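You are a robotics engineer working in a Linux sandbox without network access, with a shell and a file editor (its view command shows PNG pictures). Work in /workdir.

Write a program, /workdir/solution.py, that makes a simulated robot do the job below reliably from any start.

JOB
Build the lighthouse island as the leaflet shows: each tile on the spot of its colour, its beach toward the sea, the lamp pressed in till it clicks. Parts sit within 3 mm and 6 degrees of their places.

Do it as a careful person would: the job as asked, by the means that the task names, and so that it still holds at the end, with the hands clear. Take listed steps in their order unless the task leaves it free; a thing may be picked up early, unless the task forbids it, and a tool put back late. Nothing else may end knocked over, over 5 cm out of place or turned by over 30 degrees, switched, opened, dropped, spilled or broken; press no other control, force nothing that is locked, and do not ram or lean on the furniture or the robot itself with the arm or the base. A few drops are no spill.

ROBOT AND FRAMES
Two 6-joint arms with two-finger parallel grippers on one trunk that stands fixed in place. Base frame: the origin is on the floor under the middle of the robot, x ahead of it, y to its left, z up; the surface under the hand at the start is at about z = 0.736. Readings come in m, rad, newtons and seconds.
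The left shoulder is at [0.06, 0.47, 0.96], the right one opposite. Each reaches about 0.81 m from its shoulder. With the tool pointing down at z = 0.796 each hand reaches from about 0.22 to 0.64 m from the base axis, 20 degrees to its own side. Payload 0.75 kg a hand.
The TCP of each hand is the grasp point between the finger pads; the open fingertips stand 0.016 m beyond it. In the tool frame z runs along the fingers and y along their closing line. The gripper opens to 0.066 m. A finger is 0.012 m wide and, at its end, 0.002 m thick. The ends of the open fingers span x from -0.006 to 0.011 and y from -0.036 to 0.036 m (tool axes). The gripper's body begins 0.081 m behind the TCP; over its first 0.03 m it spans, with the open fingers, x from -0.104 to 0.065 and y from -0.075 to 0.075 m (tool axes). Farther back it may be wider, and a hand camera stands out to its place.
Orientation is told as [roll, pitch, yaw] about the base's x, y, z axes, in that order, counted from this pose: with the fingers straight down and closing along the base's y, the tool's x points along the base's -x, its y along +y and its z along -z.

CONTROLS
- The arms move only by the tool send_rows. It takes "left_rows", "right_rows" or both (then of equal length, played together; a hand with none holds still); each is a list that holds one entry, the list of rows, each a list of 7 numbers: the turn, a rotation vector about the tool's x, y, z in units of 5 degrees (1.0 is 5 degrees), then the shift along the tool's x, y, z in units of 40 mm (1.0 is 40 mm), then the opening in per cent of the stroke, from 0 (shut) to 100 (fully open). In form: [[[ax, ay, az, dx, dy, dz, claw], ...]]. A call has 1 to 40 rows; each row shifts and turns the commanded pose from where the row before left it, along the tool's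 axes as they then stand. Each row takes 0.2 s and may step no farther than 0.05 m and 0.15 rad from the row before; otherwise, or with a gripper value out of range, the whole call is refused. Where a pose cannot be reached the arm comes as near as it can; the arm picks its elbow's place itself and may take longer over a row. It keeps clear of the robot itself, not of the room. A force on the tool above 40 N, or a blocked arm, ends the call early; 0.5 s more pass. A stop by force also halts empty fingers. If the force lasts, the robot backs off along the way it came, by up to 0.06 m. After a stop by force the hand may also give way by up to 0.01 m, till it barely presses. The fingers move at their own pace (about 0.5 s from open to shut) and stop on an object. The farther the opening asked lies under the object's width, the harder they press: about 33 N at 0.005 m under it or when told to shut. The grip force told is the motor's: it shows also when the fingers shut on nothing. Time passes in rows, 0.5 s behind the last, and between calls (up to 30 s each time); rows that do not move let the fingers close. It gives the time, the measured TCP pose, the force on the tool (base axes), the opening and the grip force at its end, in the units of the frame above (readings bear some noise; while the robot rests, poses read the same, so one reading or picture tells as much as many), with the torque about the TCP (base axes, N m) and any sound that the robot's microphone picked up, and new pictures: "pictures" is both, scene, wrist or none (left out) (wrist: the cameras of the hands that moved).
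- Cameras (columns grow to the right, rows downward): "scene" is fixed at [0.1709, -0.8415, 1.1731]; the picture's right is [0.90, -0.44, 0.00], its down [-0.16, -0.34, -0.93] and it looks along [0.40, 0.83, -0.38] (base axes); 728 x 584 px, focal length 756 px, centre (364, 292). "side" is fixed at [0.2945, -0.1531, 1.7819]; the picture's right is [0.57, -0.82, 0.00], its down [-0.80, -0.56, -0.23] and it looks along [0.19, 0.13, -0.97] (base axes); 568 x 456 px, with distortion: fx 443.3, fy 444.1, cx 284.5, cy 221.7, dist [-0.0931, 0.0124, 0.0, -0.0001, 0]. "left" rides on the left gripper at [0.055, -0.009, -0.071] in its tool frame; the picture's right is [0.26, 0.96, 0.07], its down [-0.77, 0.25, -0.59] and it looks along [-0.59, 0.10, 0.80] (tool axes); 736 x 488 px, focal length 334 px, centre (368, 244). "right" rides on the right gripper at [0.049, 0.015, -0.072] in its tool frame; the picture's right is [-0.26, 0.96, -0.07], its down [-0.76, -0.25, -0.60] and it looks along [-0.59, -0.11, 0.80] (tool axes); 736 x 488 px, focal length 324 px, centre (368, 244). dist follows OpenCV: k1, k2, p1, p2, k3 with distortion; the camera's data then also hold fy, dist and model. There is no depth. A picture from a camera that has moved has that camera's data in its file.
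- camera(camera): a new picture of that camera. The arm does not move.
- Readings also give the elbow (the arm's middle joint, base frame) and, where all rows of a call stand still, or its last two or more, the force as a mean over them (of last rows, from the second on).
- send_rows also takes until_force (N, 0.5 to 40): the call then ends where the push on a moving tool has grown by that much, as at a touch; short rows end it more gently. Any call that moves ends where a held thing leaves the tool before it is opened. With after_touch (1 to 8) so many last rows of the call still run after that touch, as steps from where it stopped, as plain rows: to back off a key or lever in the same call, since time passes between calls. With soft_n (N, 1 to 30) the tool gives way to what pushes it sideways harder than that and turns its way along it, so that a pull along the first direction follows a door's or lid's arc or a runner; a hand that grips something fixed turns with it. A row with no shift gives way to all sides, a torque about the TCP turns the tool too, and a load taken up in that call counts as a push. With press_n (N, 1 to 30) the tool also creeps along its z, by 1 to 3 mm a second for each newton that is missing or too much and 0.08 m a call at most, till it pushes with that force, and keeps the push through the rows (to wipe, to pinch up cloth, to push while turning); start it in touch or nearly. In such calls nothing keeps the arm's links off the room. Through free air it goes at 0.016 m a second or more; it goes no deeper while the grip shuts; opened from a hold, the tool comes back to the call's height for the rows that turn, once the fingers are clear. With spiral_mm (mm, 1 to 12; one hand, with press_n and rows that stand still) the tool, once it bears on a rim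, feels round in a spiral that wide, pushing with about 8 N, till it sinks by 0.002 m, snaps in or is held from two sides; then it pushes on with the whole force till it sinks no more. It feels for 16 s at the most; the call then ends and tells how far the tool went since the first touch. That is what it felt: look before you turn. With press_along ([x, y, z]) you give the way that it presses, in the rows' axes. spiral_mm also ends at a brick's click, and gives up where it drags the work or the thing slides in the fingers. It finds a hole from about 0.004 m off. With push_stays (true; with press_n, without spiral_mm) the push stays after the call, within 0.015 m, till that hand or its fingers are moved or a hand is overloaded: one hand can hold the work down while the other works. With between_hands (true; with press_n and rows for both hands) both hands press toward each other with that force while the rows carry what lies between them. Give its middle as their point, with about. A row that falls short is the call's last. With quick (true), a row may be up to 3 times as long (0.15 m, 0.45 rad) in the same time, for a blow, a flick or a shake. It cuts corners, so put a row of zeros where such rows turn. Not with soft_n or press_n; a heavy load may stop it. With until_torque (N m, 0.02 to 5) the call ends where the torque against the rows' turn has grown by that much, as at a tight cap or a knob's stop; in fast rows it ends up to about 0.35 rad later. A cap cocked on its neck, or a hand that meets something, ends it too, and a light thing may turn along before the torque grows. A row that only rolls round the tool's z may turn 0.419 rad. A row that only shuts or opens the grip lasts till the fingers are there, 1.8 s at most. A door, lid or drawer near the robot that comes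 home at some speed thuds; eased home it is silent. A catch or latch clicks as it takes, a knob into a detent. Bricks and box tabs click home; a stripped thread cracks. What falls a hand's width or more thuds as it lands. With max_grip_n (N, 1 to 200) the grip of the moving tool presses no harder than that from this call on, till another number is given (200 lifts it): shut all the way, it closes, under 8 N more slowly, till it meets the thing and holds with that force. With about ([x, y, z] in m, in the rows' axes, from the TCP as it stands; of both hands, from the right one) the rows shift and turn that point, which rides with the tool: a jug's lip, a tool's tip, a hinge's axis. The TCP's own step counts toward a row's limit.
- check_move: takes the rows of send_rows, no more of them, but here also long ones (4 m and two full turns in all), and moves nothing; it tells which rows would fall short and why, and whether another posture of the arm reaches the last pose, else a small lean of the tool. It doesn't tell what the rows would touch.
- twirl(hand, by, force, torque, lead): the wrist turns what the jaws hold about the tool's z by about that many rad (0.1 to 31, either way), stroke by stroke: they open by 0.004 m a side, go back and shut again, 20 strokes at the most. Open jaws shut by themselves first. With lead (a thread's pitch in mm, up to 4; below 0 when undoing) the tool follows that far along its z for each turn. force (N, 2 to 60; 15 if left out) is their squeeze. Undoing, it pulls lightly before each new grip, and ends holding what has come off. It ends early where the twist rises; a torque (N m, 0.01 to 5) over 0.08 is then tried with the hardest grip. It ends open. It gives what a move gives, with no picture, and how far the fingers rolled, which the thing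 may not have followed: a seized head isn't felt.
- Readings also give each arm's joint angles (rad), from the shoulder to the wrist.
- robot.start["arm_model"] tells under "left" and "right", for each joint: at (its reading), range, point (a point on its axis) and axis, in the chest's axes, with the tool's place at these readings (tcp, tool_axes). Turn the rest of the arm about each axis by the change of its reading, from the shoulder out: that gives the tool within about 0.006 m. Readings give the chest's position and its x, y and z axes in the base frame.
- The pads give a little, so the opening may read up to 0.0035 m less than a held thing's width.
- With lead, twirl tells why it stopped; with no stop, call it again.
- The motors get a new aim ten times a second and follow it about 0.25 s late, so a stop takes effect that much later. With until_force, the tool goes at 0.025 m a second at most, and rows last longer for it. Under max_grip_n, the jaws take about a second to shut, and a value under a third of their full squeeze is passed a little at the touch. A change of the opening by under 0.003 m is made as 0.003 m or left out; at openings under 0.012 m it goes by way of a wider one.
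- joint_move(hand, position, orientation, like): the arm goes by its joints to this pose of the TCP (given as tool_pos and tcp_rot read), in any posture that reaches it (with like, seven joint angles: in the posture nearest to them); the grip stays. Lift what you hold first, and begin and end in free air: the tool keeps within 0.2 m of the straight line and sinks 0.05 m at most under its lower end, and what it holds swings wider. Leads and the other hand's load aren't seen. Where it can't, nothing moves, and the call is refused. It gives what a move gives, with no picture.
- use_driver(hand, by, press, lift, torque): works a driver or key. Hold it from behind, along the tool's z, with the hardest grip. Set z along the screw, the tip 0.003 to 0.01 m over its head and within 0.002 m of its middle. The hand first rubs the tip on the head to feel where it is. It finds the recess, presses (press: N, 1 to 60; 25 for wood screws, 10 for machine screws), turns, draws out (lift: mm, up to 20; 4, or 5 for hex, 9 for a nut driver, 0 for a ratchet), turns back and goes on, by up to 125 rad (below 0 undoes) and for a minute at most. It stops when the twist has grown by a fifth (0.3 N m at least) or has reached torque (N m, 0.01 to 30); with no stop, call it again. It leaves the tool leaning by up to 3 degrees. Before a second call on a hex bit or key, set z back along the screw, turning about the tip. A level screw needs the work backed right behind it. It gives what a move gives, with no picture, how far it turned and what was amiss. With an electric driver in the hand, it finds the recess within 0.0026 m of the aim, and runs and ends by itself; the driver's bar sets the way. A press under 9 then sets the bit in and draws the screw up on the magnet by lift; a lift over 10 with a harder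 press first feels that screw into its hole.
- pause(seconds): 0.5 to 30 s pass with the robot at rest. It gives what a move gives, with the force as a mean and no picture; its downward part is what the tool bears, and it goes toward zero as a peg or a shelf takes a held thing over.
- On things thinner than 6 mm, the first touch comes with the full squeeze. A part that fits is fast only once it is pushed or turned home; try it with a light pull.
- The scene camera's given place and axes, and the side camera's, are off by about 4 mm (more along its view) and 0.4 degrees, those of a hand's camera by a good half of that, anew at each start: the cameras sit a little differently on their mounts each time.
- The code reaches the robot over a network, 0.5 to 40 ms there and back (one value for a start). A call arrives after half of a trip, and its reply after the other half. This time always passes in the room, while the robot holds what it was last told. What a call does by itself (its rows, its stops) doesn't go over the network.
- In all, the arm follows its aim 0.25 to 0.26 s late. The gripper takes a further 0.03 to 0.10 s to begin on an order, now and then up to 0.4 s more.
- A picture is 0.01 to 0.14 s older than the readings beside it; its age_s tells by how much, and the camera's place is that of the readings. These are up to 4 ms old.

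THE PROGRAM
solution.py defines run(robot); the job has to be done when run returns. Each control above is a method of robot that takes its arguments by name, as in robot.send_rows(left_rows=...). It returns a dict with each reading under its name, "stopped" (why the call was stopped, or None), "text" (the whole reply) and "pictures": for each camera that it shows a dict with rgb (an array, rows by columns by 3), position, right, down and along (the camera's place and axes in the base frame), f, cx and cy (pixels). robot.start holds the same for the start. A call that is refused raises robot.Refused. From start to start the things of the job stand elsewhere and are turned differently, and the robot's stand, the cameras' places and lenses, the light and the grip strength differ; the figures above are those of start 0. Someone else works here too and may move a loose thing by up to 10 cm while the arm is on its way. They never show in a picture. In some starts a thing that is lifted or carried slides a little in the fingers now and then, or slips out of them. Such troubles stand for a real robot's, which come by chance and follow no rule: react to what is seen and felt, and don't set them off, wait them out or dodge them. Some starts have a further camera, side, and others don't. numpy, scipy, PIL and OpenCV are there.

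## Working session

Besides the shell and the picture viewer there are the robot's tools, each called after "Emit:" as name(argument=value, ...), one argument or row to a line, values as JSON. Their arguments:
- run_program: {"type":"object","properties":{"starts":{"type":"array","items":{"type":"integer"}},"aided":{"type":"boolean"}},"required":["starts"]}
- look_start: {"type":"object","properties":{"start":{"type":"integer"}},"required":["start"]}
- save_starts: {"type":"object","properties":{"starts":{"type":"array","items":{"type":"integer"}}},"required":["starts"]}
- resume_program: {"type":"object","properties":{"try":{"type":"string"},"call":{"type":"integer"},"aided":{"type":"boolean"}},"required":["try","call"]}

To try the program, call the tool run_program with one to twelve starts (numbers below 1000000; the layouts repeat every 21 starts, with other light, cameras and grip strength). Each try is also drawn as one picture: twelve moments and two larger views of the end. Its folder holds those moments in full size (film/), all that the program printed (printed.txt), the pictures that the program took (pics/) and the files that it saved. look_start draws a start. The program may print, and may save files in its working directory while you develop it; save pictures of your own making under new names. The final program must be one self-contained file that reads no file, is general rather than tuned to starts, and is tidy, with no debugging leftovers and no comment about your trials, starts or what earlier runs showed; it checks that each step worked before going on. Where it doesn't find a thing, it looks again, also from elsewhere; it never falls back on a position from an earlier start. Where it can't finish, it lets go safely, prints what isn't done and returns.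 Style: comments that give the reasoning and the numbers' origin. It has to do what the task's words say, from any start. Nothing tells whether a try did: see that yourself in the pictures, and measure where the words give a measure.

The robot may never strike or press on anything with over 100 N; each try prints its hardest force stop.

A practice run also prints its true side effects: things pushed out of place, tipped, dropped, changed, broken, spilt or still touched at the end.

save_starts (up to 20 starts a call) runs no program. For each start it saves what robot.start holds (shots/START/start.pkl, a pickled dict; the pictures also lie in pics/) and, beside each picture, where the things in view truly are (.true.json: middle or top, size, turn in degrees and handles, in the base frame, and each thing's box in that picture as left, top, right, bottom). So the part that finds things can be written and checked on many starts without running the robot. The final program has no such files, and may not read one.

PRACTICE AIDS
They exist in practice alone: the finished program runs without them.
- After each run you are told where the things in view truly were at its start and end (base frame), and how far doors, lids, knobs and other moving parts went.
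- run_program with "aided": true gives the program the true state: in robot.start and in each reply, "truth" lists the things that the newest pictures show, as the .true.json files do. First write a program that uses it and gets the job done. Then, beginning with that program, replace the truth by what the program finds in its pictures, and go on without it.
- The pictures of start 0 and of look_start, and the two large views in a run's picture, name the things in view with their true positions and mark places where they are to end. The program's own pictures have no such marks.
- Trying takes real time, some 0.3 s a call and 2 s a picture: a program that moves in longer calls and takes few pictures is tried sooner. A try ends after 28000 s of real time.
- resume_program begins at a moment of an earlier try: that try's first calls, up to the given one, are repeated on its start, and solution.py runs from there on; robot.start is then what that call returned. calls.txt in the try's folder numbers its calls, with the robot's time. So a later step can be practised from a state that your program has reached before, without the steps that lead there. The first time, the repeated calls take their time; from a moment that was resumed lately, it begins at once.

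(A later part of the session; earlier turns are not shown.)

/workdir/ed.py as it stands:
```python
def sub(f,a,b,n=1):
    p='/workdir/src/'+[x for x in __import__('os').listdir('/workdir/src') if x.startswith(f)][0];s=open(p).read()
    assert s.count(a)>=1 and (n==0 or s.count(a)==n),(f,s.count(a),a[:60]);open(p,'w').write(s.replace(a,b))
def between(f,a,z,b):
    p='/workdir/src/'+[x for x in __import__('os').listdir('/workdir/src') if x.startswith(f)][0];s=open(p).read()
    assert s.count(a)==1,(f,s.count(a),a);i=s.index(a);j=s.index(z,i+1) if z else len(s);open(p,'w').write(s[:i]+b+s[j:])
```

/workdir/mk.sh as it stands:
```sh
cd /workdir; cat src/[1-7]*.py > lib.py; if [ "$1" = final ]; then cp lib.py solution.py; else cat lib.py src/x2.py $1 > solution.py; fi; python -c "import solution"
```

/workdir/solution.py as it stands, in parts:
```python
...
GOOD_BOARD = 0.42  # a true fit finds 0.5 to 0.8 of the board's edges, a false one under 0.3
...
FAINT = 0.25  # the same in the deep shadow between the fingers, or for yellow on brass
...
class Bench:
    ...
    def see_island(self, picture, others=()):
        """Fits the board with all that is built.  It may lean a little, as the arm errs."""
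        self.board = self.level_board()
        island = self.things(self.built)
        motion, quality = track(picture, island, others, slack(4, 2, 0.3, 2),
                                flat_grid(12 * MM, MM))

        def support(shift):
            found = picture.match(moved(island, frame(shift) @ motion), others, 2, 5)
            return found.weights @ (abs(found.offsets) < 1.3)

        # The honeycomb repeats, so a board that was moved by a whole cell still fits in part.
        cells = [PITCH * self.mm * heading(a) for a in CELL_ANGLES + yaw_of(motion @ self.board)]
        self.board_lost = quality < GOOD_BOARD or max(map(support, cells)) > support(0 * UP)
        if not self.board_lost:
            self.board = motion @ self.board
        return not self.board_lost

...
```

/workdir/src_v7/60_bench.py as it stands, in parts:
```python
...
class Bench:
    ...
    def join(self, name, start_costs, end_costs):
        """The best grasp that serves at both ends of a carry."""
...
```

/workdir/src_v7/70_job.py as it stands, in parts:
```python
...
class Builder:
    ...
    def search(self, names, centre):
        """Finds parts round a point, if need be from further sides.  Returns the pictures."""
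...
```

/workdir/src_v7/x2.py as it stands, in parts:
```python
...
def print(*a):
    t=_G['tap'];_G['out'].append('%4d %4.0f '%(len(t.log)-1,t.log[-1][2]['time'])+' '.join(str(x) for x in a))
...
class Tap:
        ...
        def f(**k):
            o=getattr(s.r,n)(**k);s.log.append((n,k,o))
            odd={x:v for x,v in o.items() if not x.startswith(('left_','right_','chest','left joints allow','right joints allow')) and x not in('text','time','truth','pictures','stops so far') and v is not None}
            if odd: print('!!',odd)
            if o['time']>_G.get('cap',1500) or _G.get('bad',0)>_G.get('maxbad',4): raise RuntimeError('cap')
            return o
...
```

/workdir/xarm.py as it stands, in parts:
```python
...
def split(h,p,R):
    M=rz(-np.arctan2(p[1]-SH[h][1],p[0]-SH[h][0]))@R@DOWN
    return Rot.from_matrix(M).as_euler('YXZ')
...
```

View /workdir/runs/020_start37/o0439_board.jpg

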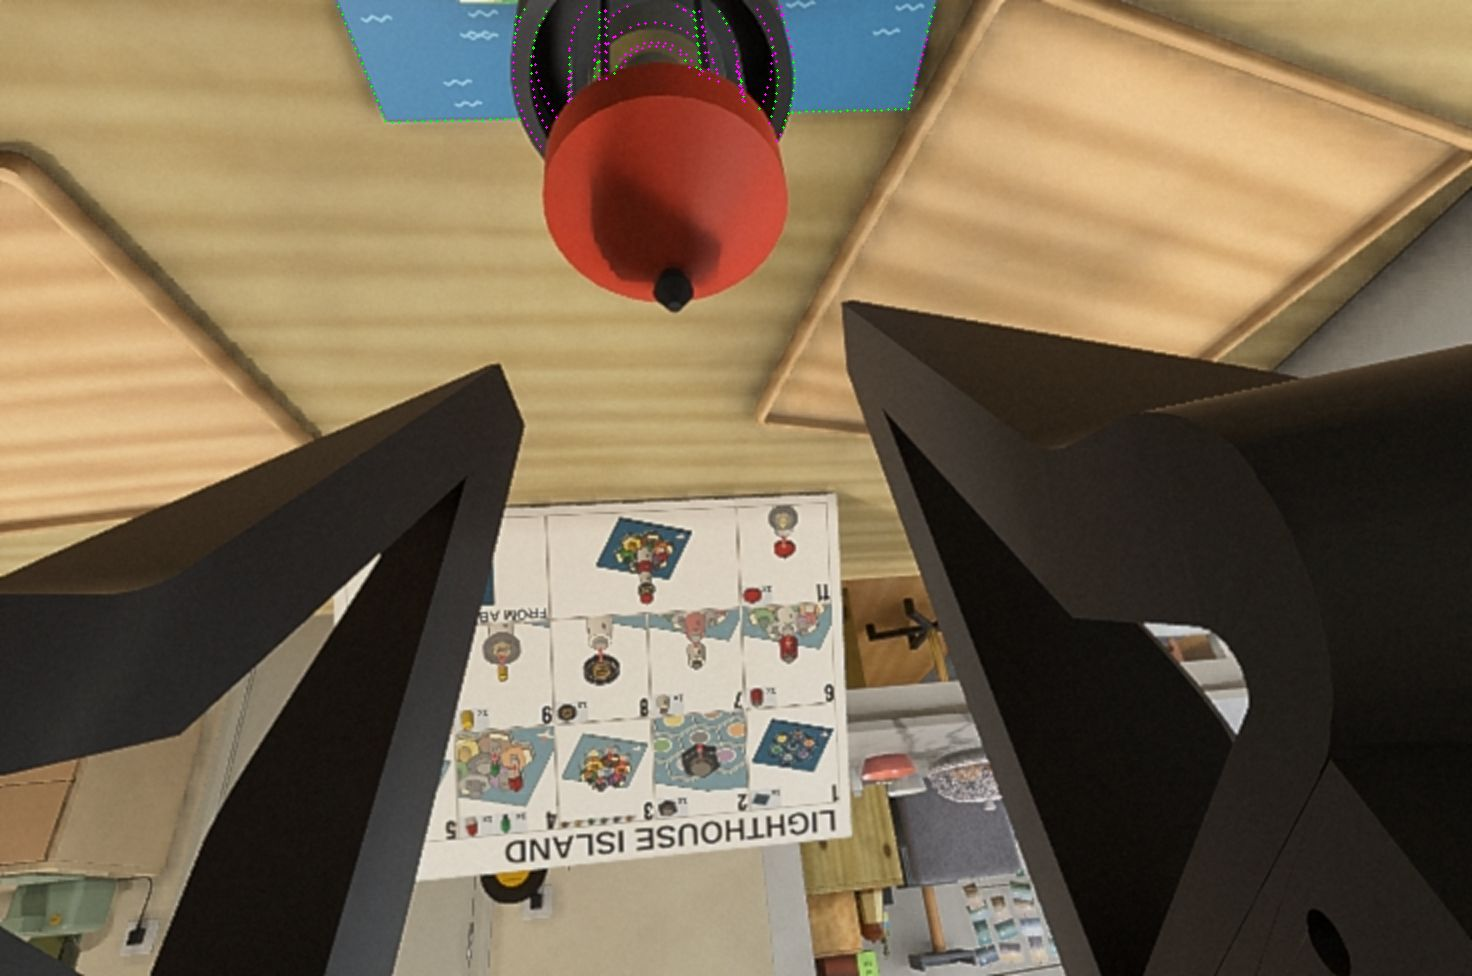

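```bash
cd /workdir && python - <<'E'
import glob,re,collections,numpy as np
D=collections.defaultdict(list);S=collections.defaultdict(list)
for d in sorted(glob.glob('runs/019_*')+glob.glob('runs/020_*')+glob.glob('runs/018_*')):
    cur='-';k=0
    for l in open(d+'/dbg.txt'):
        m=re.search(r'BEGIN (\w+)',l)
        if m: cur=m[1];k=0;picked=False
        if 'picked' in l: picked=True
        m=re.search(r'(see_\w+) (\w+) q([\d.]+)',l)
        if m:
            who=m[1]
            if who=='see_part':
                who='check' if picked else ('hover','low')[min(k,1)];k+=1
            D[cur,who].append(float(m[3]))
        m=re.search(r'seat (\w+) (\w+) \[(.*)\]',l)
        if m: S[m[1]].append((m[2],[float(x) for x in m[3].split()]))
for n in dict.fromkeys(k[0] for k in D):
    print('%-8s'%n,' | '.join('%s %s'%(w[-6:],' '.join('%.2f'%x for x in sorted(D[n,w])[:3])) for w in('hover','low','see_held','see_island','check') if D.get((n,w))), '| false',sum(a=='False' for a,b in S[n]), 'maxxy %.1f maxz %.1f'%(max([np.hypot(*b[:2]) for a,b in S[n]]or[0]),max([abs(b[2]) for a,b in S[n]]or[0])))
E
```

```text
-        island 0.07 0.11 0.49 | false 0 maxxy 0.0 maxz 0.0
rock     hover 0.61 0.66 0.70 | low 0.62 0.67 0.67 | e_held 0.53 0.53 0.55 | island 0.59 0.61 0.63 | check 0.61 0.62 0.63 | false 0 maxxy 1.7 maxz 2.2
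heath    hover 0.58 0.61 0.61 | low 0.55 0.56 0.57 | e_held 0.44 0.47 0.47 | island 0.46 0.47 0.50 | check 0.56 0.56 0.58 | false 0 maxxy 0.9 maxz 1.1
crag     hover 0.01 0.03 0.38 | low 0.02 0.40 0.46 | e_held 0.39 0.39 0.42 | island 0.49 0.50 0.50 | check 0.51 0.53 0.53 | false 0 maxxy 1.1 maxz 2.1
forest   hover 0.62 0.62 0.62 | low 0.53 0.56 0.58 | e_held 0.27 0.40 0.41 | island 0.48 0.48 0.48 | check 0.48 0.54 0.55 | false 1 maxxy 4.3 maxz 5.0
harbour  hover 0.02 0.66 0.67 | low 0.62 0.66 0.66 | e_held 0.46 0.53 0.53 | island 0.49 0.51 0.53 | check 0.62 0.63 0.66 | false 0 maxxy 0.9 maxz 1.2
garden   hover 0.46 0.47 0.48 | low 0.43 0.47 0.47 | e_held 0.43 0.44 0.47 | island 0.52 0.53 0.53 | check 0.56 0.57 0.57 | false 0 maxxy 0.9 maxz 1.0
field    hover 0.48 0.49 0.50 | low 0.54 0.55 0.57 | e_held 0.39 0.39 0.44 | island 0.47 0.50 0.50 | check 0.58 0.64 0.64 | false 0 maxxy 1.0 maxz 1.7
beacon   hover 0.62 0.63 0.64 | low 0.37 0.39 0.42 | e_held 0.48 0.48 0.50 | island 0.50 0.51 0.52 | check 0.47 0.48 0.48 | false 0 maxxy 2.4 maxz 1.9
cottage  hover 0.61 0.65 0.67 | low 0.49 0.50 0.50 | e_held 0.41 0.44 0.49 | island 0.45 0.48 0.48 | check 0.58 0.58 0.58 | false 0 maxxy 2.0 maxz 1.4
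wide     hover 0.01 0.42 0.43 | low 0.42 0.44 0.45 | e_held 0.50 0.55 0.56 | island 0.48 0.48 0.48 | check 0.55 0.57 0.62 | false 0 maxxy 1.8 maxz 1.1
red      hover 0.54 0.59 0.60 | low 0.56 0.57 0.58 | e_held 0.50 0.51 0.52 | island 0.51 0.51 0.54 | check 0.60 0.60 0.62 | false 0 maxxy 1.8 maxz 1.3
slim     hover 0.43 0.44 0.46 | low 0.39 0.45 0.45 | e_held 0.48 0.49 0.49 | island 0.54 0.56 0.56 | check 0.53 0.59 0.59 | false 0 maxxy 1.7 maxz 1.9
gallery  hover 0.66 0.69 0.71 | low 0.65 0.65 0.65 | e_held 0.63 0.66 0.68 | island 0.48 0.56 0.58 | check 0.69 0.71 0.71 | false 0 maxxy 2.2 maxz 2.5
lamp     hover 0.48 0.53 0.55 | low 0.25 0.26 0.26 | e_held 0.25 0.32 0.32 | island 0.39 0.42 0.43 | false 0 maxxy 0.0 maxz 0.0
lantern  hover 0.51 0.52 0.52 | low 0.46 0.47 0.48 | e_held 0.47 0.48 0.49 | island 0.19 0.20 0.20 | check 0.43 0.49 0.52 | false 0 maxxy 1.6 maxz 1.0
roof     hover 0.60 0.66 0.67 | low 0.47 0.49 0.53 | e_held 0.47 0.47 0.48 | island 0.30 0.37 0.43 | check 0.62 0.67 0.68 | false 0 maxxy 1.8 maxz 0.9
```

```bash
cd /workdir && python - <<'E'
from ed import *
sub('60',"""        # The honeycomb repeats,""","""        enough = FAINT if 'gallery' in self.built else GOOD_BOARD  # its edges are black on black
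        # The honeycomb repeats,""")
sub('60',"self.board_lost = quality < GOOD_BOARD or","self.board_lost = quality < enough or")
E
sh mk.sh final && awk 'length>100' solution.py | wc -l; wc -l solution.py; grep -n -i -E "truth|pickle|open\(|imwrite|debug|trial|\bstarts?\b.*#|#.*\b(starts?|runs?|tried)\b|print\(" solution.py; tail -c 600 solution.py | cat -A | tail -5; md5sum solution.py
```

```text
0
1783 solution.py
607:# Link lengths as robot.start["arm_model"] gives them.
1746:                print('setback:', trouble)
1780:        print('stopped:', trouble)
1783:    print('Not in place: ' + ', '.join(missing) if missing else 'The island is built.')
    except (Setback, robot.Refused) as trouble:$
        print('stopped:', trouble)$
    built = builder.bench.built if builder.bench else ()$
    missing = [KINDS[name].label for step in STEPS for name in step if name not in built]$
    print('Not in place: ' + ', '.join(missing) if missing else 'The island is built.')$
bccb4b0c7526183fe5650796d67173e5  solution.py
```

Emit:
run_program(
  starts=[20,1008,1010,1012,1014,1016,1018,1020,1022,1024],
  aided=false,
)

```text
start 20: the program ran to its end; ended at 941 s after 457 calls; force stops 0; side effects: none; picture: runs/021_start20/film.png
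truly, at the start (base frame, m): sea board middle [0.466, 0.03, 0.751], turned -177.0 degrees; rock tile middle [0.434, 0.226, 0.759], turned 52.0 degrees; harbour tile middle [0.527, 0.215, 0.761], turned 37.0 degrees; field tile middle [0.659, 0.315, 0.767], turned -101.0 degrees; forest tile middle [0.549, 0.417, 0.774], turned 88.0 degrees; crag tile middle [0.645, 0.227, 0.768], turned -9.0 degrees; heath tile middle [0.46, 0.401, 0.767], turned -4.0 degrees; garden tile middle [0.482, 0.314, 0.76], turned 134.0 degrees; model cottage middle [0.539, 0.294, 0.763], turned -124.0 degrees; harbour beacon middle [0.656, 0.372, 0.768], turned 88.0 degrees; wide tower storey middle [0.548, -0.21, 0.775], turned -89.0 degrees; red tower storey middle [0.476, -0.198, 0.773], turned 164.0 degrees; slim tower storey middle [0.59, -0.285, 0.771], turned -4.0 degrees; tower gallery middle [0.479, -0.397, 0.758], turned 72.0 degrees; lantern glass middle [0.476, -0.339, 0.763], turned -168.0 degrees; tower roof middle [0.577, -0.372, 0.765], turned -30.0 degrees
truly, at the end (base frame, m): sea board middle [0.319, 0.037, 0.751], turned -175.0 degrees; rock tile middle [0.319, 0.037, 0.766], turned 5.0 degrees; harbour tile middle [0.314, 0.096, 0.768], turned -175.0 degrees; field tile middle [0.266, 0.063, 0.774], turned -115.0 degrees; forest tile middle [0.271, 0.004, 0.781], turned -56.0 degrees; crag tile middle [0.324, -0.021, 0.775], turned 5.0 degrees; heath tile middle [0.372, 0.012, 0.774], turned 64.0 degrees; garden tile middle [0.367, 0.071, 0.767], turned 125.0 degrees; model cottage middle [0.364, 0.069, 0.785], turned 125.0 degrees; harbour beacon middle [0.315, 0.092, 0.79], turned 131.0 degrees; wide tower storey middle [0.319, 0.037, 0.797], turned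 -32.0 degrees; red tower storey middle [0.319, 0.037, 0.843], turned -49.0 degrees; slim tower storey middle [0.32, 0.037, 0.885], turned 132.0 degrees; tower gallery middle [0.32, 0.038, 0.912], turned -165.0 degrees; lantern glass middle [0.32, 0.038, 0.932], turned 124.0 degrees; tower roof middle [0.32, 0.038, 0.96], turned 74.0 degrees
The island is built.

start 1008: the program ran to its end; ended at 951 s after 468 calls; force stops 0; side effects: none; picture: runs/021_start1008/film.png
truly, at the start (base frame, m): sea board middle [0.535, -0.037, 0.745], turned -4.0 degrees; rock tile middle [0.485, 0.155, 0.752], turned 120.0 degrees; harbour tile middle [0.596, 0.237, 0.753], turned 148.0 degrees; field tile middle [0.598, 0.128, 0.759], turned -92.0 degrees; forest tile middle [0.413, 0.317, 0.765], turned -103.0 degrees; crag tile middle [0.401, 0.247, 0.76], turned 112.0 degrees; heath tile middle [0.527, 0.31, 0.759], turned 37.0 degrees; garden tile middle [0.396, 0.159, 0.753], turned -153.0 degrees; model cottage middle [0.509, 0.245, 0.756], turned -59.0 degrees; harbour beacon middle [0.582, 0.327, 0.76], turned 15.0 degrees; wide tower storey middle [0.601, -0.423, 0.767], turned -14.0 degrees; red tower storey middle [0.573, -0.266, 0.766], turned -87.0 degrees; slim tower storey middle [0.55, -0.361, 0.764], turned 68.0 degrees; tower gallery middle [0.506, -0.418, 0.752], turned -99.0 degrees; lantern glass middle [0.491, -0.342, 0.756], turned 32.0 degrees; tower roof middle [0.476, -0.298, 0.758], turned -43.0 degrees
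truly, at the end (base frame, m): sea board middle [0.307, 0.006, 0.745], turned -3.0 degrees; rock tile middle [0.307, 0.006, 0.758], turned -123.0 degrees; harbour tile middle [0.304, -0.047, 0.76], turned -3.0 degrees; field tile middle [0.351, -0.023, 0.766], turned 57.0 degrees; forest tile middle [0.354, 0.029, 0.772], turned 117.0 degrees; crag tile middle [0.31, 0.058, 0.766], turned 177.0 degrees; heath tile middle [0.263, 0.034, 0.766], turned -123.0 degrees; garden tile middle [0.26, -0.018, 0.759], turned -63.0 degrees; model cottage middle [0.264, -0.017, 0.776], turned -63.0 degrees; harbour beacon middle [0.304, -0.043, 0.779], turned -97.0 degrees; wide tower storey middle [0.307, 0.006, 0.786], turned 73.0 degrees; red tower storey middle [0.307, 0.007, 0.827], turned -48.0 degrees; slim tower storey middle [0.308, 0.006, 0.865], turned 94.0 degrees; tower gallery middle [0.308, 0.006, 0.889], turned 91.0 degrees; lantern glass middle [0.308, 0.006, 0.907], turned -52.0 degrees; tower roof middle [0.308, 0.005, 0.932], turned -52.0 degrees
The island is built.

start 1010: the program ran to its end; ended at 970 s after 465 calls; force stops 0; side effects: none; picture: runs/021_start1010/film.png
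truly, at the start (base frame, m): sea board middle [0.538, -0.034, 0.753], turned -107.0 degrees; rock tile middle [0.454, 0.195, 0.761], turned 95.0 degrees; harbour tile middle [0.572, 0.387, 0.763], turned -31.0 degrees; field tile middle [0.638, 0.178, 0.769], turned 99.0 degrees; forest tile middle [0.568, 0.173, 0.776], turned -17.0 degrees; crag tile middle [0.465, 0.396, 0.77], turned -33.0 degrees; heath tile middle [0.477, 0.298, 0.769], turned -134.0 degrees; garden tile middle [0.682, 0.268, 0.762], turned -4.0 degrees; model cottage middle [0.549, 0.279, 0.765], turned -75.0 degrees; harbour beacon middle [0.647, 0.367, 0.77], turned -112.0 degrees; wide tower storey middle [0.566, -0.269, 0.777], turned -116.0 degrees; red tower storey middle [0.583, -0.36, 0.775], turned 84.0 degrees; slim tower storey middle [0.499, -0.248, 0.773], turned -36.0 degrees; tower gallery middle [0.508, -0.438, 0.76], turned 73.0 degrees; lantern glass middle [0.49, -0.369, 0.765], turned 40.0 degrees; tower roof middle [0.575, -0.424, 0.767], turned -35.0 degrees
truly, at the end (base frame, m): sea board middle [0.337, 0.018, 0.753], turned -108.0 degrees; rock tile middle [0.337, 0.018, 0.768], turned 11.0 degrees; harbour tile middle [0.28, 0.036, 0.77], turned -108.0 degrees; field tile middle [0.292, -0.023, 0.777], turned -50.0 degrees; forest tile middle [0.35, -0.042, 0.784], turned 12.0 degrees; crag tile middle [0.395, -0.002, 0.777], turned 72.0 degrees; heath tile middle [0.383, 0.058, 0.777], turned 132.0 degrees; garden tile middle [0.325, 0.077, 0.769], turned -168.0 degrees; model cottage middle [0.325, 0.072, 0.788], turned 12.0 degrees; harbour beacon middle [0.284, 0.034, 0.792], turned -116.0 degrees; wide tower storey middle [0.338, 0.018, 0.8], turned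 36.0 degrees; red tower storey middle [0.338, 0.018, 0.847], turned 147.0 degrees; slim tower storey middle [0.338, 0.017, 0.89], turned -122.0 degrees; tower gallery middle [0.338, 0.017, 0.918], turned -145.0 degrees; lantern glass middle [0.338, 0.018, 0.939], turned 22.0 degrees; tower roof middle [0.338, 0.018, 0.968], turned 97.0 degrees
setback: the left arm stopped: stopped in row 21 (left hand): the held thing left the tool; the commanded pose is now the measured one
The island is built.

start 1012: the program ran to its end; ended at 981 s after 470 calls; force stops 0; side effects: none; picture: runs/021_start1012/film.png
truly, at the start (base frame, m): sea board middle [0.47, 0.045, 0.743], turned -174.0 degrees; rock tile middle [0.615, 0.257, 0.751], turned 96.0 degrees; harbour tile middle [0.508, 0.417, 0.753], turned 133.0 degrees; field tile middle [0.598, 0.345, 0.759], turned 124.0 degrees; forest tile middle [0.514, 0.234, 0.766], turned 143.0 degrees; crag tile middle [0.399, 0.318, 0.759], turned -154.0 degrees; heath tile middle [0.406, 0.409, 0.759], turned -141.0 degrees; garden tile middle [0.434, 0.252, 0.752], turned 3.0 degrees; model cottage middle [0.508, 0.363, 0.755], turned 19.0 degrees; harbour beacon middle [0.594, 0.433, 0.759], turned 167.0 degrees; wide tower storey middle [0.626, -0.171, 0.767], turned -85.0 degrees; red tower storey middle [0.536, -0.18, 0.765], turned 135.0 degrees; slim tower storey middle [0.657, -0.232, 0.763], turned 49.0 degrees; tower gallery middle [0.549, -0.339, 0.75], turned 52.0 degrees; lantern glass middle [0.529, -0.265, 0.755], turned -23.0 degrees; tower roof middle [0.646, -0.346, 0.756], turned 93.0 degrees
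truly, at the end (base frame, m): sea board middle [0.319, 0.033, 0.743], turned -173.0 degrees; rock tile middle [0.319, 0.033, 0.758], turned 127.0 degrees; harbour tile middle [0.311, 0.091, 0.76], turned -173.0 degrees; field tile middle [0.265, 0.055, 0.766], turned -113.0 degrees; forest tile middle [0.273, -0.002, 0.773], turned -53.0 degrees; crag tile middle [0.326, -0.024, 0.767], turned 8.0 degrees; heath tile middle [0.372, 0.011, 0.766], turned 66.0 degrees; garden tile middle [0.365, 0.068, 0.759], turned 127.0 degrees; model cottage middle [0.362, 0.065, 0.777], turned 128.0 degrees; harbour beacon middle [0.312, 0.087, 0.781], turned 145.0 degrees; wide tower storey middle [0.319, 0.033, 0.789], turned -5.0 degrees; red tower storey middle [0.319, 0.033, 0.833], turned 60.0 degrees; slim tower storey middle [0.319, 0.033, 0.875], turned 29.0 degrees; tower gallery middle [0.319, 0.033, 0.901], turned 148.0 degrees; lantern glass middle [0.318, 0.033, 0.921], turned 98.0 degrees; tower roof middle [0.318, 0.033, 0.949], turned -179.0 degrees
The island is built.

start 1014: the program ran to its end; ended at 900 s after 442 calls; force stops 0; side effects: none; picture: runs/021_start1014/film.png
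truly, at the start (base frame, m): sea board middle [0.554, 0.004, 0.751], turned -3.0 degrees; rock tile middle [0.475, 0.363, 0.758], turned 150.0 degrees; harbour tile middle [0.451, 0.262, 0.76], turned -104.0 degrees; field tile middle [0.565, 0.363, 0.766], turned 47.0 degrees; forest tile middle [0.627, 0.194, 0.772], turned 170.0 degrees; crag tile middle [0.617, 0.284, 0.766], turned -13.0 degrees; heath tile middle [0.458, 0.192, 0.766], turned 179.0 degrees; garden tile middle [0.553, 0.208, 0.759], turned -32.0 degrees; model cottage middle [0.541, 0.262, 0.762], turned 102.0 degrees; harbour beacon middle [0.628, 0.341, 0.766], turned -85.0 degrees; wide tower storey middle [0.62, -0.419, 0.774], turned -147.0 degrees; red tower storey middle [0.582, -0.257, 0.772], turned 175.0 degrees; slim tower storey middle [0.592, -0.35, 0.77], turned 153.0 degrees; tower gallery middle [0.547, -0.434, 0.758], turned 115.0 degrees; lantern glass middle [0.515, -0.323, 0.763], turned -129.0 degrees; tower roof middle [0.483, -0.269, 0.764], turned -144.0 degrees
truly, at the end (base frame, m): sea board middle [0.301, 0.029, 0.751], turned -2.0 degrees; rock tile middle [0.301, 0.029, 0.765], turned -62.0 degrees; harbour tile middle [0.299, -0.026, 0.767], turned -2.0 degrees; field tile middle [0.347, 0.0, 0.772], turned 58.0 degrees; forest tile middle [0.35, 0.055, 0.779], turned 118.0 degrees; crag tile middle [0.303, 0.084, 0.773], turned 178.0 degrees; heath tile middle [0.254, 0.058, 0.772], turned -122.0 degrees; garden tile middle [0.252, 0.003, 0.766], turned -62.0 degrees; model cottage middle [0.255, 0.004, 0.783], turned 118.0 degrees; harbour beacon middle [0.299, -0.022, 0.787], turned 164.0 degrees; wide tower storey middle [0.301, 0.029, 0.794], turned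 -98.0 degrees; red tower storey middle [0.301, 0.029, 0.837], turned -148.0 degrees; slim tower storey middle [0.301, 0.029, 0.876], turned -137.0 degrees; tower gallery middle [0.301, 0.029, 0.901], turned -138.0 degrees; lantern glass middle [0.301, 0.029, 0.92], turned -9.0 degrees; tower roof middle [0.301, 0.029, 0.946], turned 19.0 degrees
The island is built.

start 1016: the program ran to its end; ended at 1029 s after 517 calls; force stops 0; side effects: none; picture: runs/021_start1016/film.png
truly, at the start (base frame, m): sea board middle [0.519, -0.036, 0.742], turned -121.0 degrees; rock tile middle [0.629, 0.284, 0.749], turned -132.0 degrees; harbour tile middle [0.546, 0.186, 0.751], turned -119.0 degrees; field tile middle [0.433, 0.259, 0.757], turned -174.0 degrees; forest tile middle [0.522, 0.351, 0.763], turned -123.0 degrees; crag tile middle [0.632, 0.188, 0.757], turned -174.0 degrees; heath tile middle [0.457, 0.193, 0.757], turned -129.0 degrees; garden tile middle [0.44, 0.365, 0.75], turned -18.0 degrees; model cottage middle [0.513, 0.274, 0.754], turned 126.0 degrees; harbour beacon middle [0.645, 0.334, 0.757], turned -35.0 degrees; wide tower storey middle [0.501, -0.447, 0.765], turned -87.0 degrees; red tower storey middle [0.447, -0.287, 0.763], turned 87.0 degrees; slim tower storey middle [0.517, -0.348, 0.761], turned 42.0 degrees; tower gallery middle [0.426, -0.424, 0.749], turned 128.0 degrees; lantern glass middle [0.46, -0.346, 0.754], turned 33.0 degrees; tower roof middle [0.557, -0.287, 0.755], turned 127.0 degrees
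truly, at the end (base frame, m): sea board middle [0.35, 0.022, 0.742], turned -118.0 degrees; rock tile middle [0.35, 0.022, 0.756], turned -119.0 degrees; harbour tile middle [0.302, 0.048, 0.758], turned -118.0 degrees; field tile middle [0.304, -0.007, 0.764], turned -58.0 degrees; forest tile middle [0.351, -0.032, 0.77], turned 2.0 degrees; crag tile middle [0.398, -0.004, 0.764], turned 62.0 degrees; heath tile middle [0.396, 0.05, 0.764], turned 122.0 degrees; garden tile middle [0.348, 0.076, 0.757], turned -178.0 degrees; model cottage middle [0.348, 0.073, 0.774], turned 2.0 degrees; harbour beacon middle [0.305, 0.046, 0.778], turned -25.0 degrees; wide tower storey middle [0.35, 0.022, 0.785], turned 115.0 degrees; red tower storey middle [0.35, 0.022, 0.827], turned 80.0 degrees; slim tower storey middle [0.35, 0.022, 0.866], turned 36.0 degrees; tower gallery middle [0.35, 0.022, 0.89], turned -50.0 degrees; lantern glass middle [0.35, 0.021, 0.909], turned 3.0 degrees; tower roof middle [0.35, 0.021, 0.935], turned 83.0 degrees
setback: the right arm stopped: stopped in row 6 (right hand): the held thing left the tool; the commanded pose is now the measured one
The island is built.

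start 1018: the program ran to its end; ended at 1030 s after 506 calls; force stops 0; side effects: none; picture: runs/021_start1018/film.png
truly, at the start (base frame, m): sea board middle [0.549, 0.015, 0.748], turned -91.0 degrees; rock tile middle [0.666, 0.273, 0.755], turned -61.0 degrees; harbour tile middle [0.467, 0.404, 0.757], turned 62.0 degrees; field tile middle [0.481, 0.193, 0.763], turned 120.0 degrees; forest tile middle [0.56, 0.212, 0.769], turned 3.0 degrees; crag tile middle [0.573, 0.367, 0.763], turned 86.0 degrees; heath tile middle [0.475, 0.283, 0.763], turned 153.0 degrees; garden tile middle [0.645, 0.182, 0.756], turned 146.0 degrees; model cottage middle [0.55, 0.273, 0.759], turned -62.0 degrees; harbour beacon middle [0.645, 0.381, 0.763], turned -98.0 degrees; wide tower storey middle [0.696, -0.359, 0.77], turned 159.0 degrees; red tower storey middle [0.655, -0.181, 0.769], turned 138.0 degrees; slim tower storey middle [0.556, -0.2, 0.767], turned -51.0 degrees; tower gallery middle [0.602, -0.362, 0.755], turned 6.0 degrees; lantern glass middle [0.592, -0.291, 0.759], turned 99.0 degrees; tower roof middle [0.68, -0.252, 0.76], turned -68.0 degrees
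truly, at the end (base frame, m): sea board middle [0.299, 0.026, 0.748], turned -89.0 degrees; rock tile middle [0.3, 0.026, 0.762], turned -29.0 degrees; harbour tile middle [0.244, 0.024, 0.764], turned -89.0 degrees; field tile middle [0.273, -0.024, 0.77], turned -29.0 degrees; forest tile middle [0.329, -0.022, 0.776], turned 31.0 degrees; crag tile middle [0.355, 0.027, 0.77], turned 92.0 degrees; heath tile middle [0.326, 0.074, 0.77], turned 152.0 degrees; garden tile middle [0.271, 0.073, 0.763], turned -149.0 degrees; model cottage middle [0.273, 0.069, 0.78], turned 31.0 degrees; harbour beacon middle [0.249, 0.024, 0.784], turned 54.0 degrees; wide tower storey middle [0.3, 0.026, 0.791], turned -68.0 degrees; red tower storey middle [0.3, 0.027, 0.835], turned -141.0 degrees; slim tower storey middle [0.3, 0.027, 0.874], turned -29.0 degrees; tower gallery middle [0.3, 0.027, 0.9], turned 139.0 degrees; lantern glass middle [0.3, 0.027, 0.919], turned 69.0 degrees; tower roof middle [0.3, 0.027, 0.946], turned 23.0 degrees
The island is built.

start 1020: the program ran to its end; ended at 999 s after 461 calls; force stops 0; side effects: none; picture: runs/021_start1020/film.png
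truly, at the start (base frame, m): sea board middle [0.552, -0.056, 0.76], turned -103.0 degrees; rock tile middle [0.4, 0.239, 0.767], turned -88.0 degrees; harbour tile middle [0.459, 0.174, 0.769], turned 125.0 degrees; field tile middle [0.453, 0.345, 0.775], turned 48.0 degrees; forest tile middle [0.558, 0.227, 0.782], turned -143.0 degrees; crag tile middle [0.558, 0.154, 0.776], turned -58.0 degrees; heath tile middle [0.367, 0.161, 0.775], turned 87.0 degrees; garden tile middle [0.367, 0.336, 0.768], turned 98.0 degrees; model cottage middle [0.491, 0.246, 0.772], turned 123.0 degrees; harbour beacon middle [0.548, 0.344, 0.776], turned 6.0 degrees; wide tower storey middle [0.608, -0.463, 0.783], turned -54.0 degrees; red tower storey middle [0.562, -0.299, 0.781], turned 61.0 degrees; slim tower storey middle [0.622, -0.379, 0.779], turned -150.0 degrees; tower gallery middle [0.534, -0.436, 0.767], turned 126.0 degrees; lantern glass middle [0.556, -0.358, 0.771], turned -65.0 degrees; tower roof middle [0.654, -0.311, 0.773], turned 136.0 degrees
truly, at the end (base frame, m): sea board middle [0.331, -0.01, 0.76], turned -96.0 degrees; rock tile middle [0.331, -0.01, 0.775], turned -36.0 degrees; harbour tile middle [0.273, -0.004, 0.776], turned -96.0 degrees; field tile middle [0.297, -0.058, 0.783], turned -36.0 degrees; forest tile middle [0.355, -0.064, 0.789], turned 24.0 degrees; crag tile middle [0.389, -0.017, 0.783], turned 84.0 degrees; heath tile middle [0.366, 0.037, 0.783], turned 144.0 degrees; garden tile middle [0.308, 0.044, 0.775], turned -156.0 degrees; model cottage middle [0.309, 0.04, 0.794], turned 24.0 degrees; harbour beacon middle [0.277, -0.004, 0.798], turned -60.0 degrees; wide tower storey middle [0.332, -0.009, 0.805],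 turned 133.0 degrees; red tower storey middle [0.332, -0.009, 0.851], turned 90.0 degrees; slim tower storey middle [0.332, -0.009, 0.892], turned -106.0 degrees; tower gallery middle [0.331, -0.009, 0.919], turned -51.0 degrees; lantern glass middle [0.331, -0.009, 0.939], turned -58.0 degrees; tower roof middle [0.331, -0.01, 0.967], turned -156.0 degrees
setback: the board is not where it was
The island is built.

start 1022: the program ran to its end; ended at 1063 s after 524 calls; force stops 0; side effects: none; picture: runs/021_start1022/film.png
truly, at the start (base frame, m): sea board middle [0.47, -0.122, 0.752], turned -86.0 degrees; rock tile middle [0.429, 0.268, 0.76], turned 135.0 degrees; harbour tile middle [0.44, 0.107, 0.762], turned -33.0 degrees; field tile middle [0.498, 0.309, 0.768], turned -81.0 degrees; forest tile middle [0.511, 0.102, 0.774], turned 111.0 degrees; crag tile middle [0.601, 0.105, 0.768], turned -7.0 degrees; heath tile middle [0.575, 0.221, 0.768], turned 122.0 degrees; garden tile middle [0.407, 0.198, 0.761], turned 47.0 degrees; model cottage middle [0.492, 0.203, 0.764], turned 15.0 degrees; harbour beacon middle [0.603, 0.273, 0.768], turned 77.0 degrees; wide tower storey middle [0.538, -0.491, 0.775], turned -15.0 degrees; red tower storey middle [0.555, -0.403, 0.774], turned 139.0 degrees; slim tower storey middle [0.438, -0.357, 0.772], turned 91.0 degrees; tower gallery middle [0.457, -0.502, 0.759], turned -60.0 degrees; lantern glass middle [0.445, -0.436, 0.764], turned -119.0 degrees; tower roof middle [0.505, -0.298, 0.765], turned -23.0 degrees
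truly, at the end (base frame, m): sea board middle [0.305, -0.08, 0.752], turned -87.0 degrees; rock tile middle [0.305, -0.08, 0.767], turned 33.0 degrees; harbour tile middle [0.248, -0.083, 0.769], turned -87.0 degrees; field tile middle [0.279, -0.132, 0.775], turned -27.0 degrees; forest tile middle [0.336, -0.129, 0.781], turned 33.0 degrees; crag tile middle [0.362, -0.078, 0.775], turned 93.0 degrees; heath tile middle [0.331, -0.03, 0.775], turned 153.0 degrees; garden tile middle [0.274, -0.032, 0.768], turned -147.0 degrees; model cottage middle [0.276, -0.035, 0.786], turned 33.0 degrees; harbour beacon middle [0.252, -0.082, 0.79], turned -9.0 degrees; wide tower storey middle [0.305, -0.08, 0.797], turned -140.0 degrees; red tower storey middle [0.305, -0.08, 0.841], turned -14.0 degrees; slim tower storey middle [0.305, -0.08, 0.882], turned 105.0 degrees; tower gallery middle [0.305, -0.08, 0.908], turned 151.0 degrees; lantern glass middle [0.306, -0.08, 0.928], turned 153.0 degrees; tower roof middle [0.306, -0.081, 0.955], turned -114.0 degrees
The island is built.

start 1024: the program ran to its end; ended at 948 s after 471 calls; force stops 0; side effects: none; picture: runs/021_start1024/film.png
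truly, at the start (base frame, m): sea board middle [0.557, -0.089, 0.757], turned -82.0 degrees; rock tile middle [0.489, 0.309, 0.764], turned -141.0 degrees; harbour tile middle [0.41, 0.162, 0.766], turned 135.0 degrees; field tile middle [0.587, 0.116, 0.772], turned 68.0 degrees; forest tile middle [0.417, 0.252, 0.778], turned 34.0 degrees; crag tile middle [0.567, 0.212, 0.772], turned 159.0 degrees; heath tile middle [0.469, 0.122, 0.772], turned 14.0 degrees; garden tile middle [0.411, 0.33, 0.765], turned 136.0 degrees; model cottage middle [0.498, 0.199, 0.768], turned -122.0 degrees; harbour beacon middle [0.614, 0.293, 0.772], turned 106.0 degrees; wide tower storey middle [0.632, -0.316, 0.779], turned 95.0 degrees; red tower storey middle [0.539, -0.302, 0.778], turned 143.0 degrees; slim tower storey middle [0.668, -0.393, 0.776], turned 65.0 degrees; tower gallery middle [0.604, -0.477, 0.764], turned 11.0 degrees; lantern glass middle [0.558, -0.391, 0.768], turned -29.0 degrees; tower roof middle [0.65, -0.444, 0.769], turned 66.0 degrees
truly, at the end (base frame, m): sea board middle [0.304, -0.038, 0.757], turned -83.0 degrees; rock tile middle [0.305, -0.038, 0.771], turned 97.0 degrees; harbour tile middle [0.249, -0.045, 0.773], turned -83.0 degrees; field tile middle [0.283, -0.089, 0.779], turned -23.0 degrees; forest tile middle [0.338, -0.083, 0.785], turned 37.0 degrees; crag tile middle [0.359, -0.032, 0.779], turned 97.0 degrees; heath tile middle [0.326, 0.012, 0.779], turned 157.0 degrees; garden tile middle [0.271, 0.006, 0.772], turned -143.0 degrees; model cottage middle [0.273, 0.003, 0.789], turned -143.0 degrees; harbour beacon middle [0.253, -0.044, 0.793], turned -17.0 degrees; wide tower storey middle [0.305, -0.038, 0.8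], turned -104.0 degrees; red tower storey middle [0.305, -0.038, 0.843], turned -159.0 degrees; slim tower storey middle [0.305, -0.038, 0.882], turned 33.0 degrees; tower gallery middle [0.305, -0.037, 0.908], turned 170.0 degrees; lantern glass middle [0.305, -0.037, 0.927], turned -23.0 degrees; tower roof middle [0.305, -0.038, 0.953], turned 123.0 degrees
The island is built.
```

```bash
cd /workdir && export OMP_NUM_THREADS=1; ls runs/021_start1020 runs/021_start1020/film; ls runs/021_start1020/pics | head -50 | tr '\n' ' '; echo; head -c 600 runs/021_start1020/calls.txt; echo; for d in runs/021_*; do echo "$d: $(grep -c -i -E 'snap|click' $d/calls.txt) $(grep -i -E 'thud|stopped|left the' $d/calls.txt | cut -c1-140)"; done
python - <<'E'
import cv2,glob,numpy as np
T=[]
for d in sorted(glob.glob('runs/021_*')):
    im=cv2.imread(d+'/film.png')[400:600,960:1280]
    fs=sorted(glob.glob(d+'/film/*'))
    fs=[f for f in fs if f.endswith(('png','jpg'))]
    im=cv2.imread(fs[11] if len(fs)>11 else fs[-1]);im=cv2.resize(im,(480,385),interpolation=cv2.INTER_AREA)
    cv2.putText(im,d.split('start')[1],(5,25),0,0.9,(0,0,255),2);T.append(im)
T+=[0*T[0]]*2
cv2.imwrite('ends021.png',np.vstack([np.hstack(T[i:i+4]) for i in(0,4,8)]))
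E
```

```text
runs/021_start1020:
calls.txt
film
film.png
pics
printed.txt
solution.py

runs/021_start1020/film:
00_0s.png
01_28s.png
02_76s.png
03_105s.png
04_172s.png
05_247s.png
06_327s.png
07_411s.png
08_517s.png
09_637s.png
10_835s.png
11_999s.png
000_left.json 000_left.png 000_right.json 000_right.png 000_scene.json 000_scene.png 000_side.json 000_side.png 005_right.json 005_right.png 008_right.json 008_right.png 010_right.json 010_right.png 013_right.json 013_right.png 015_right.json 015_right.png 018_right.json 018_right.png 021_right.json 021_right.png 024_right.json 024_right.png 026_right.json 026_right.png 029_right.json 029_right.png 032_right.json 032_right.png 036_left.json 036_left.png 039_left.json 039_left.png 041_left.json 041_left.png 044_left.json 044_left.png 046_left.json 046_left.png 049_left.json 049_left.png 052_left.json 052_left.png 055_left.json 055_left.png 057_left.json 057_left.png 060_left.json 060_left.png 
1 1.6 s joint_move
2 3.1 s joint_move
3 6.6 s send_rows
4 7.3 s send_rows
5 13.0 s send_rows
6 13.8 s send_rows
7 17.3 s send_rows
8 18.0 s send_rows
9 21.9 s send_rows
10 22.6 s send_rows
11 26.8 s send_rows
12 27.5 s send_rows
13 31.5 s send_rows
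14 32.2 s send_rows
15 36.2 s send_rows
16 36.9 s send_rows
17 42.5 s send_rows
18 43.2 s send_rows
19 47.4 s send_rows
20 48.1 s send_rows
21 52.3 s send_rows
22 53.0 s send_rows
23 57.2 s send_rows
24 57.9 s send_rows
25 76.1 s send_rows
26 79.7 s send_rows
27 80.4 s send_rows
28 84.3 s send_rows
29 85.0 s send_rows
30 88.4 s send_rows
31 89.1 s s
runs/021_start1008: 0 
runs/021_start1010: 0 
runs/021_start1012: 0 
runs/021_start1014: 0 
runs/021_start1016: 0 
runs/021_start1018: 0 
runs/021_start1020: 0 
runs/021_start1022: 0 
runs/021_start1024: 0 
runs/021_start20: 0 
```

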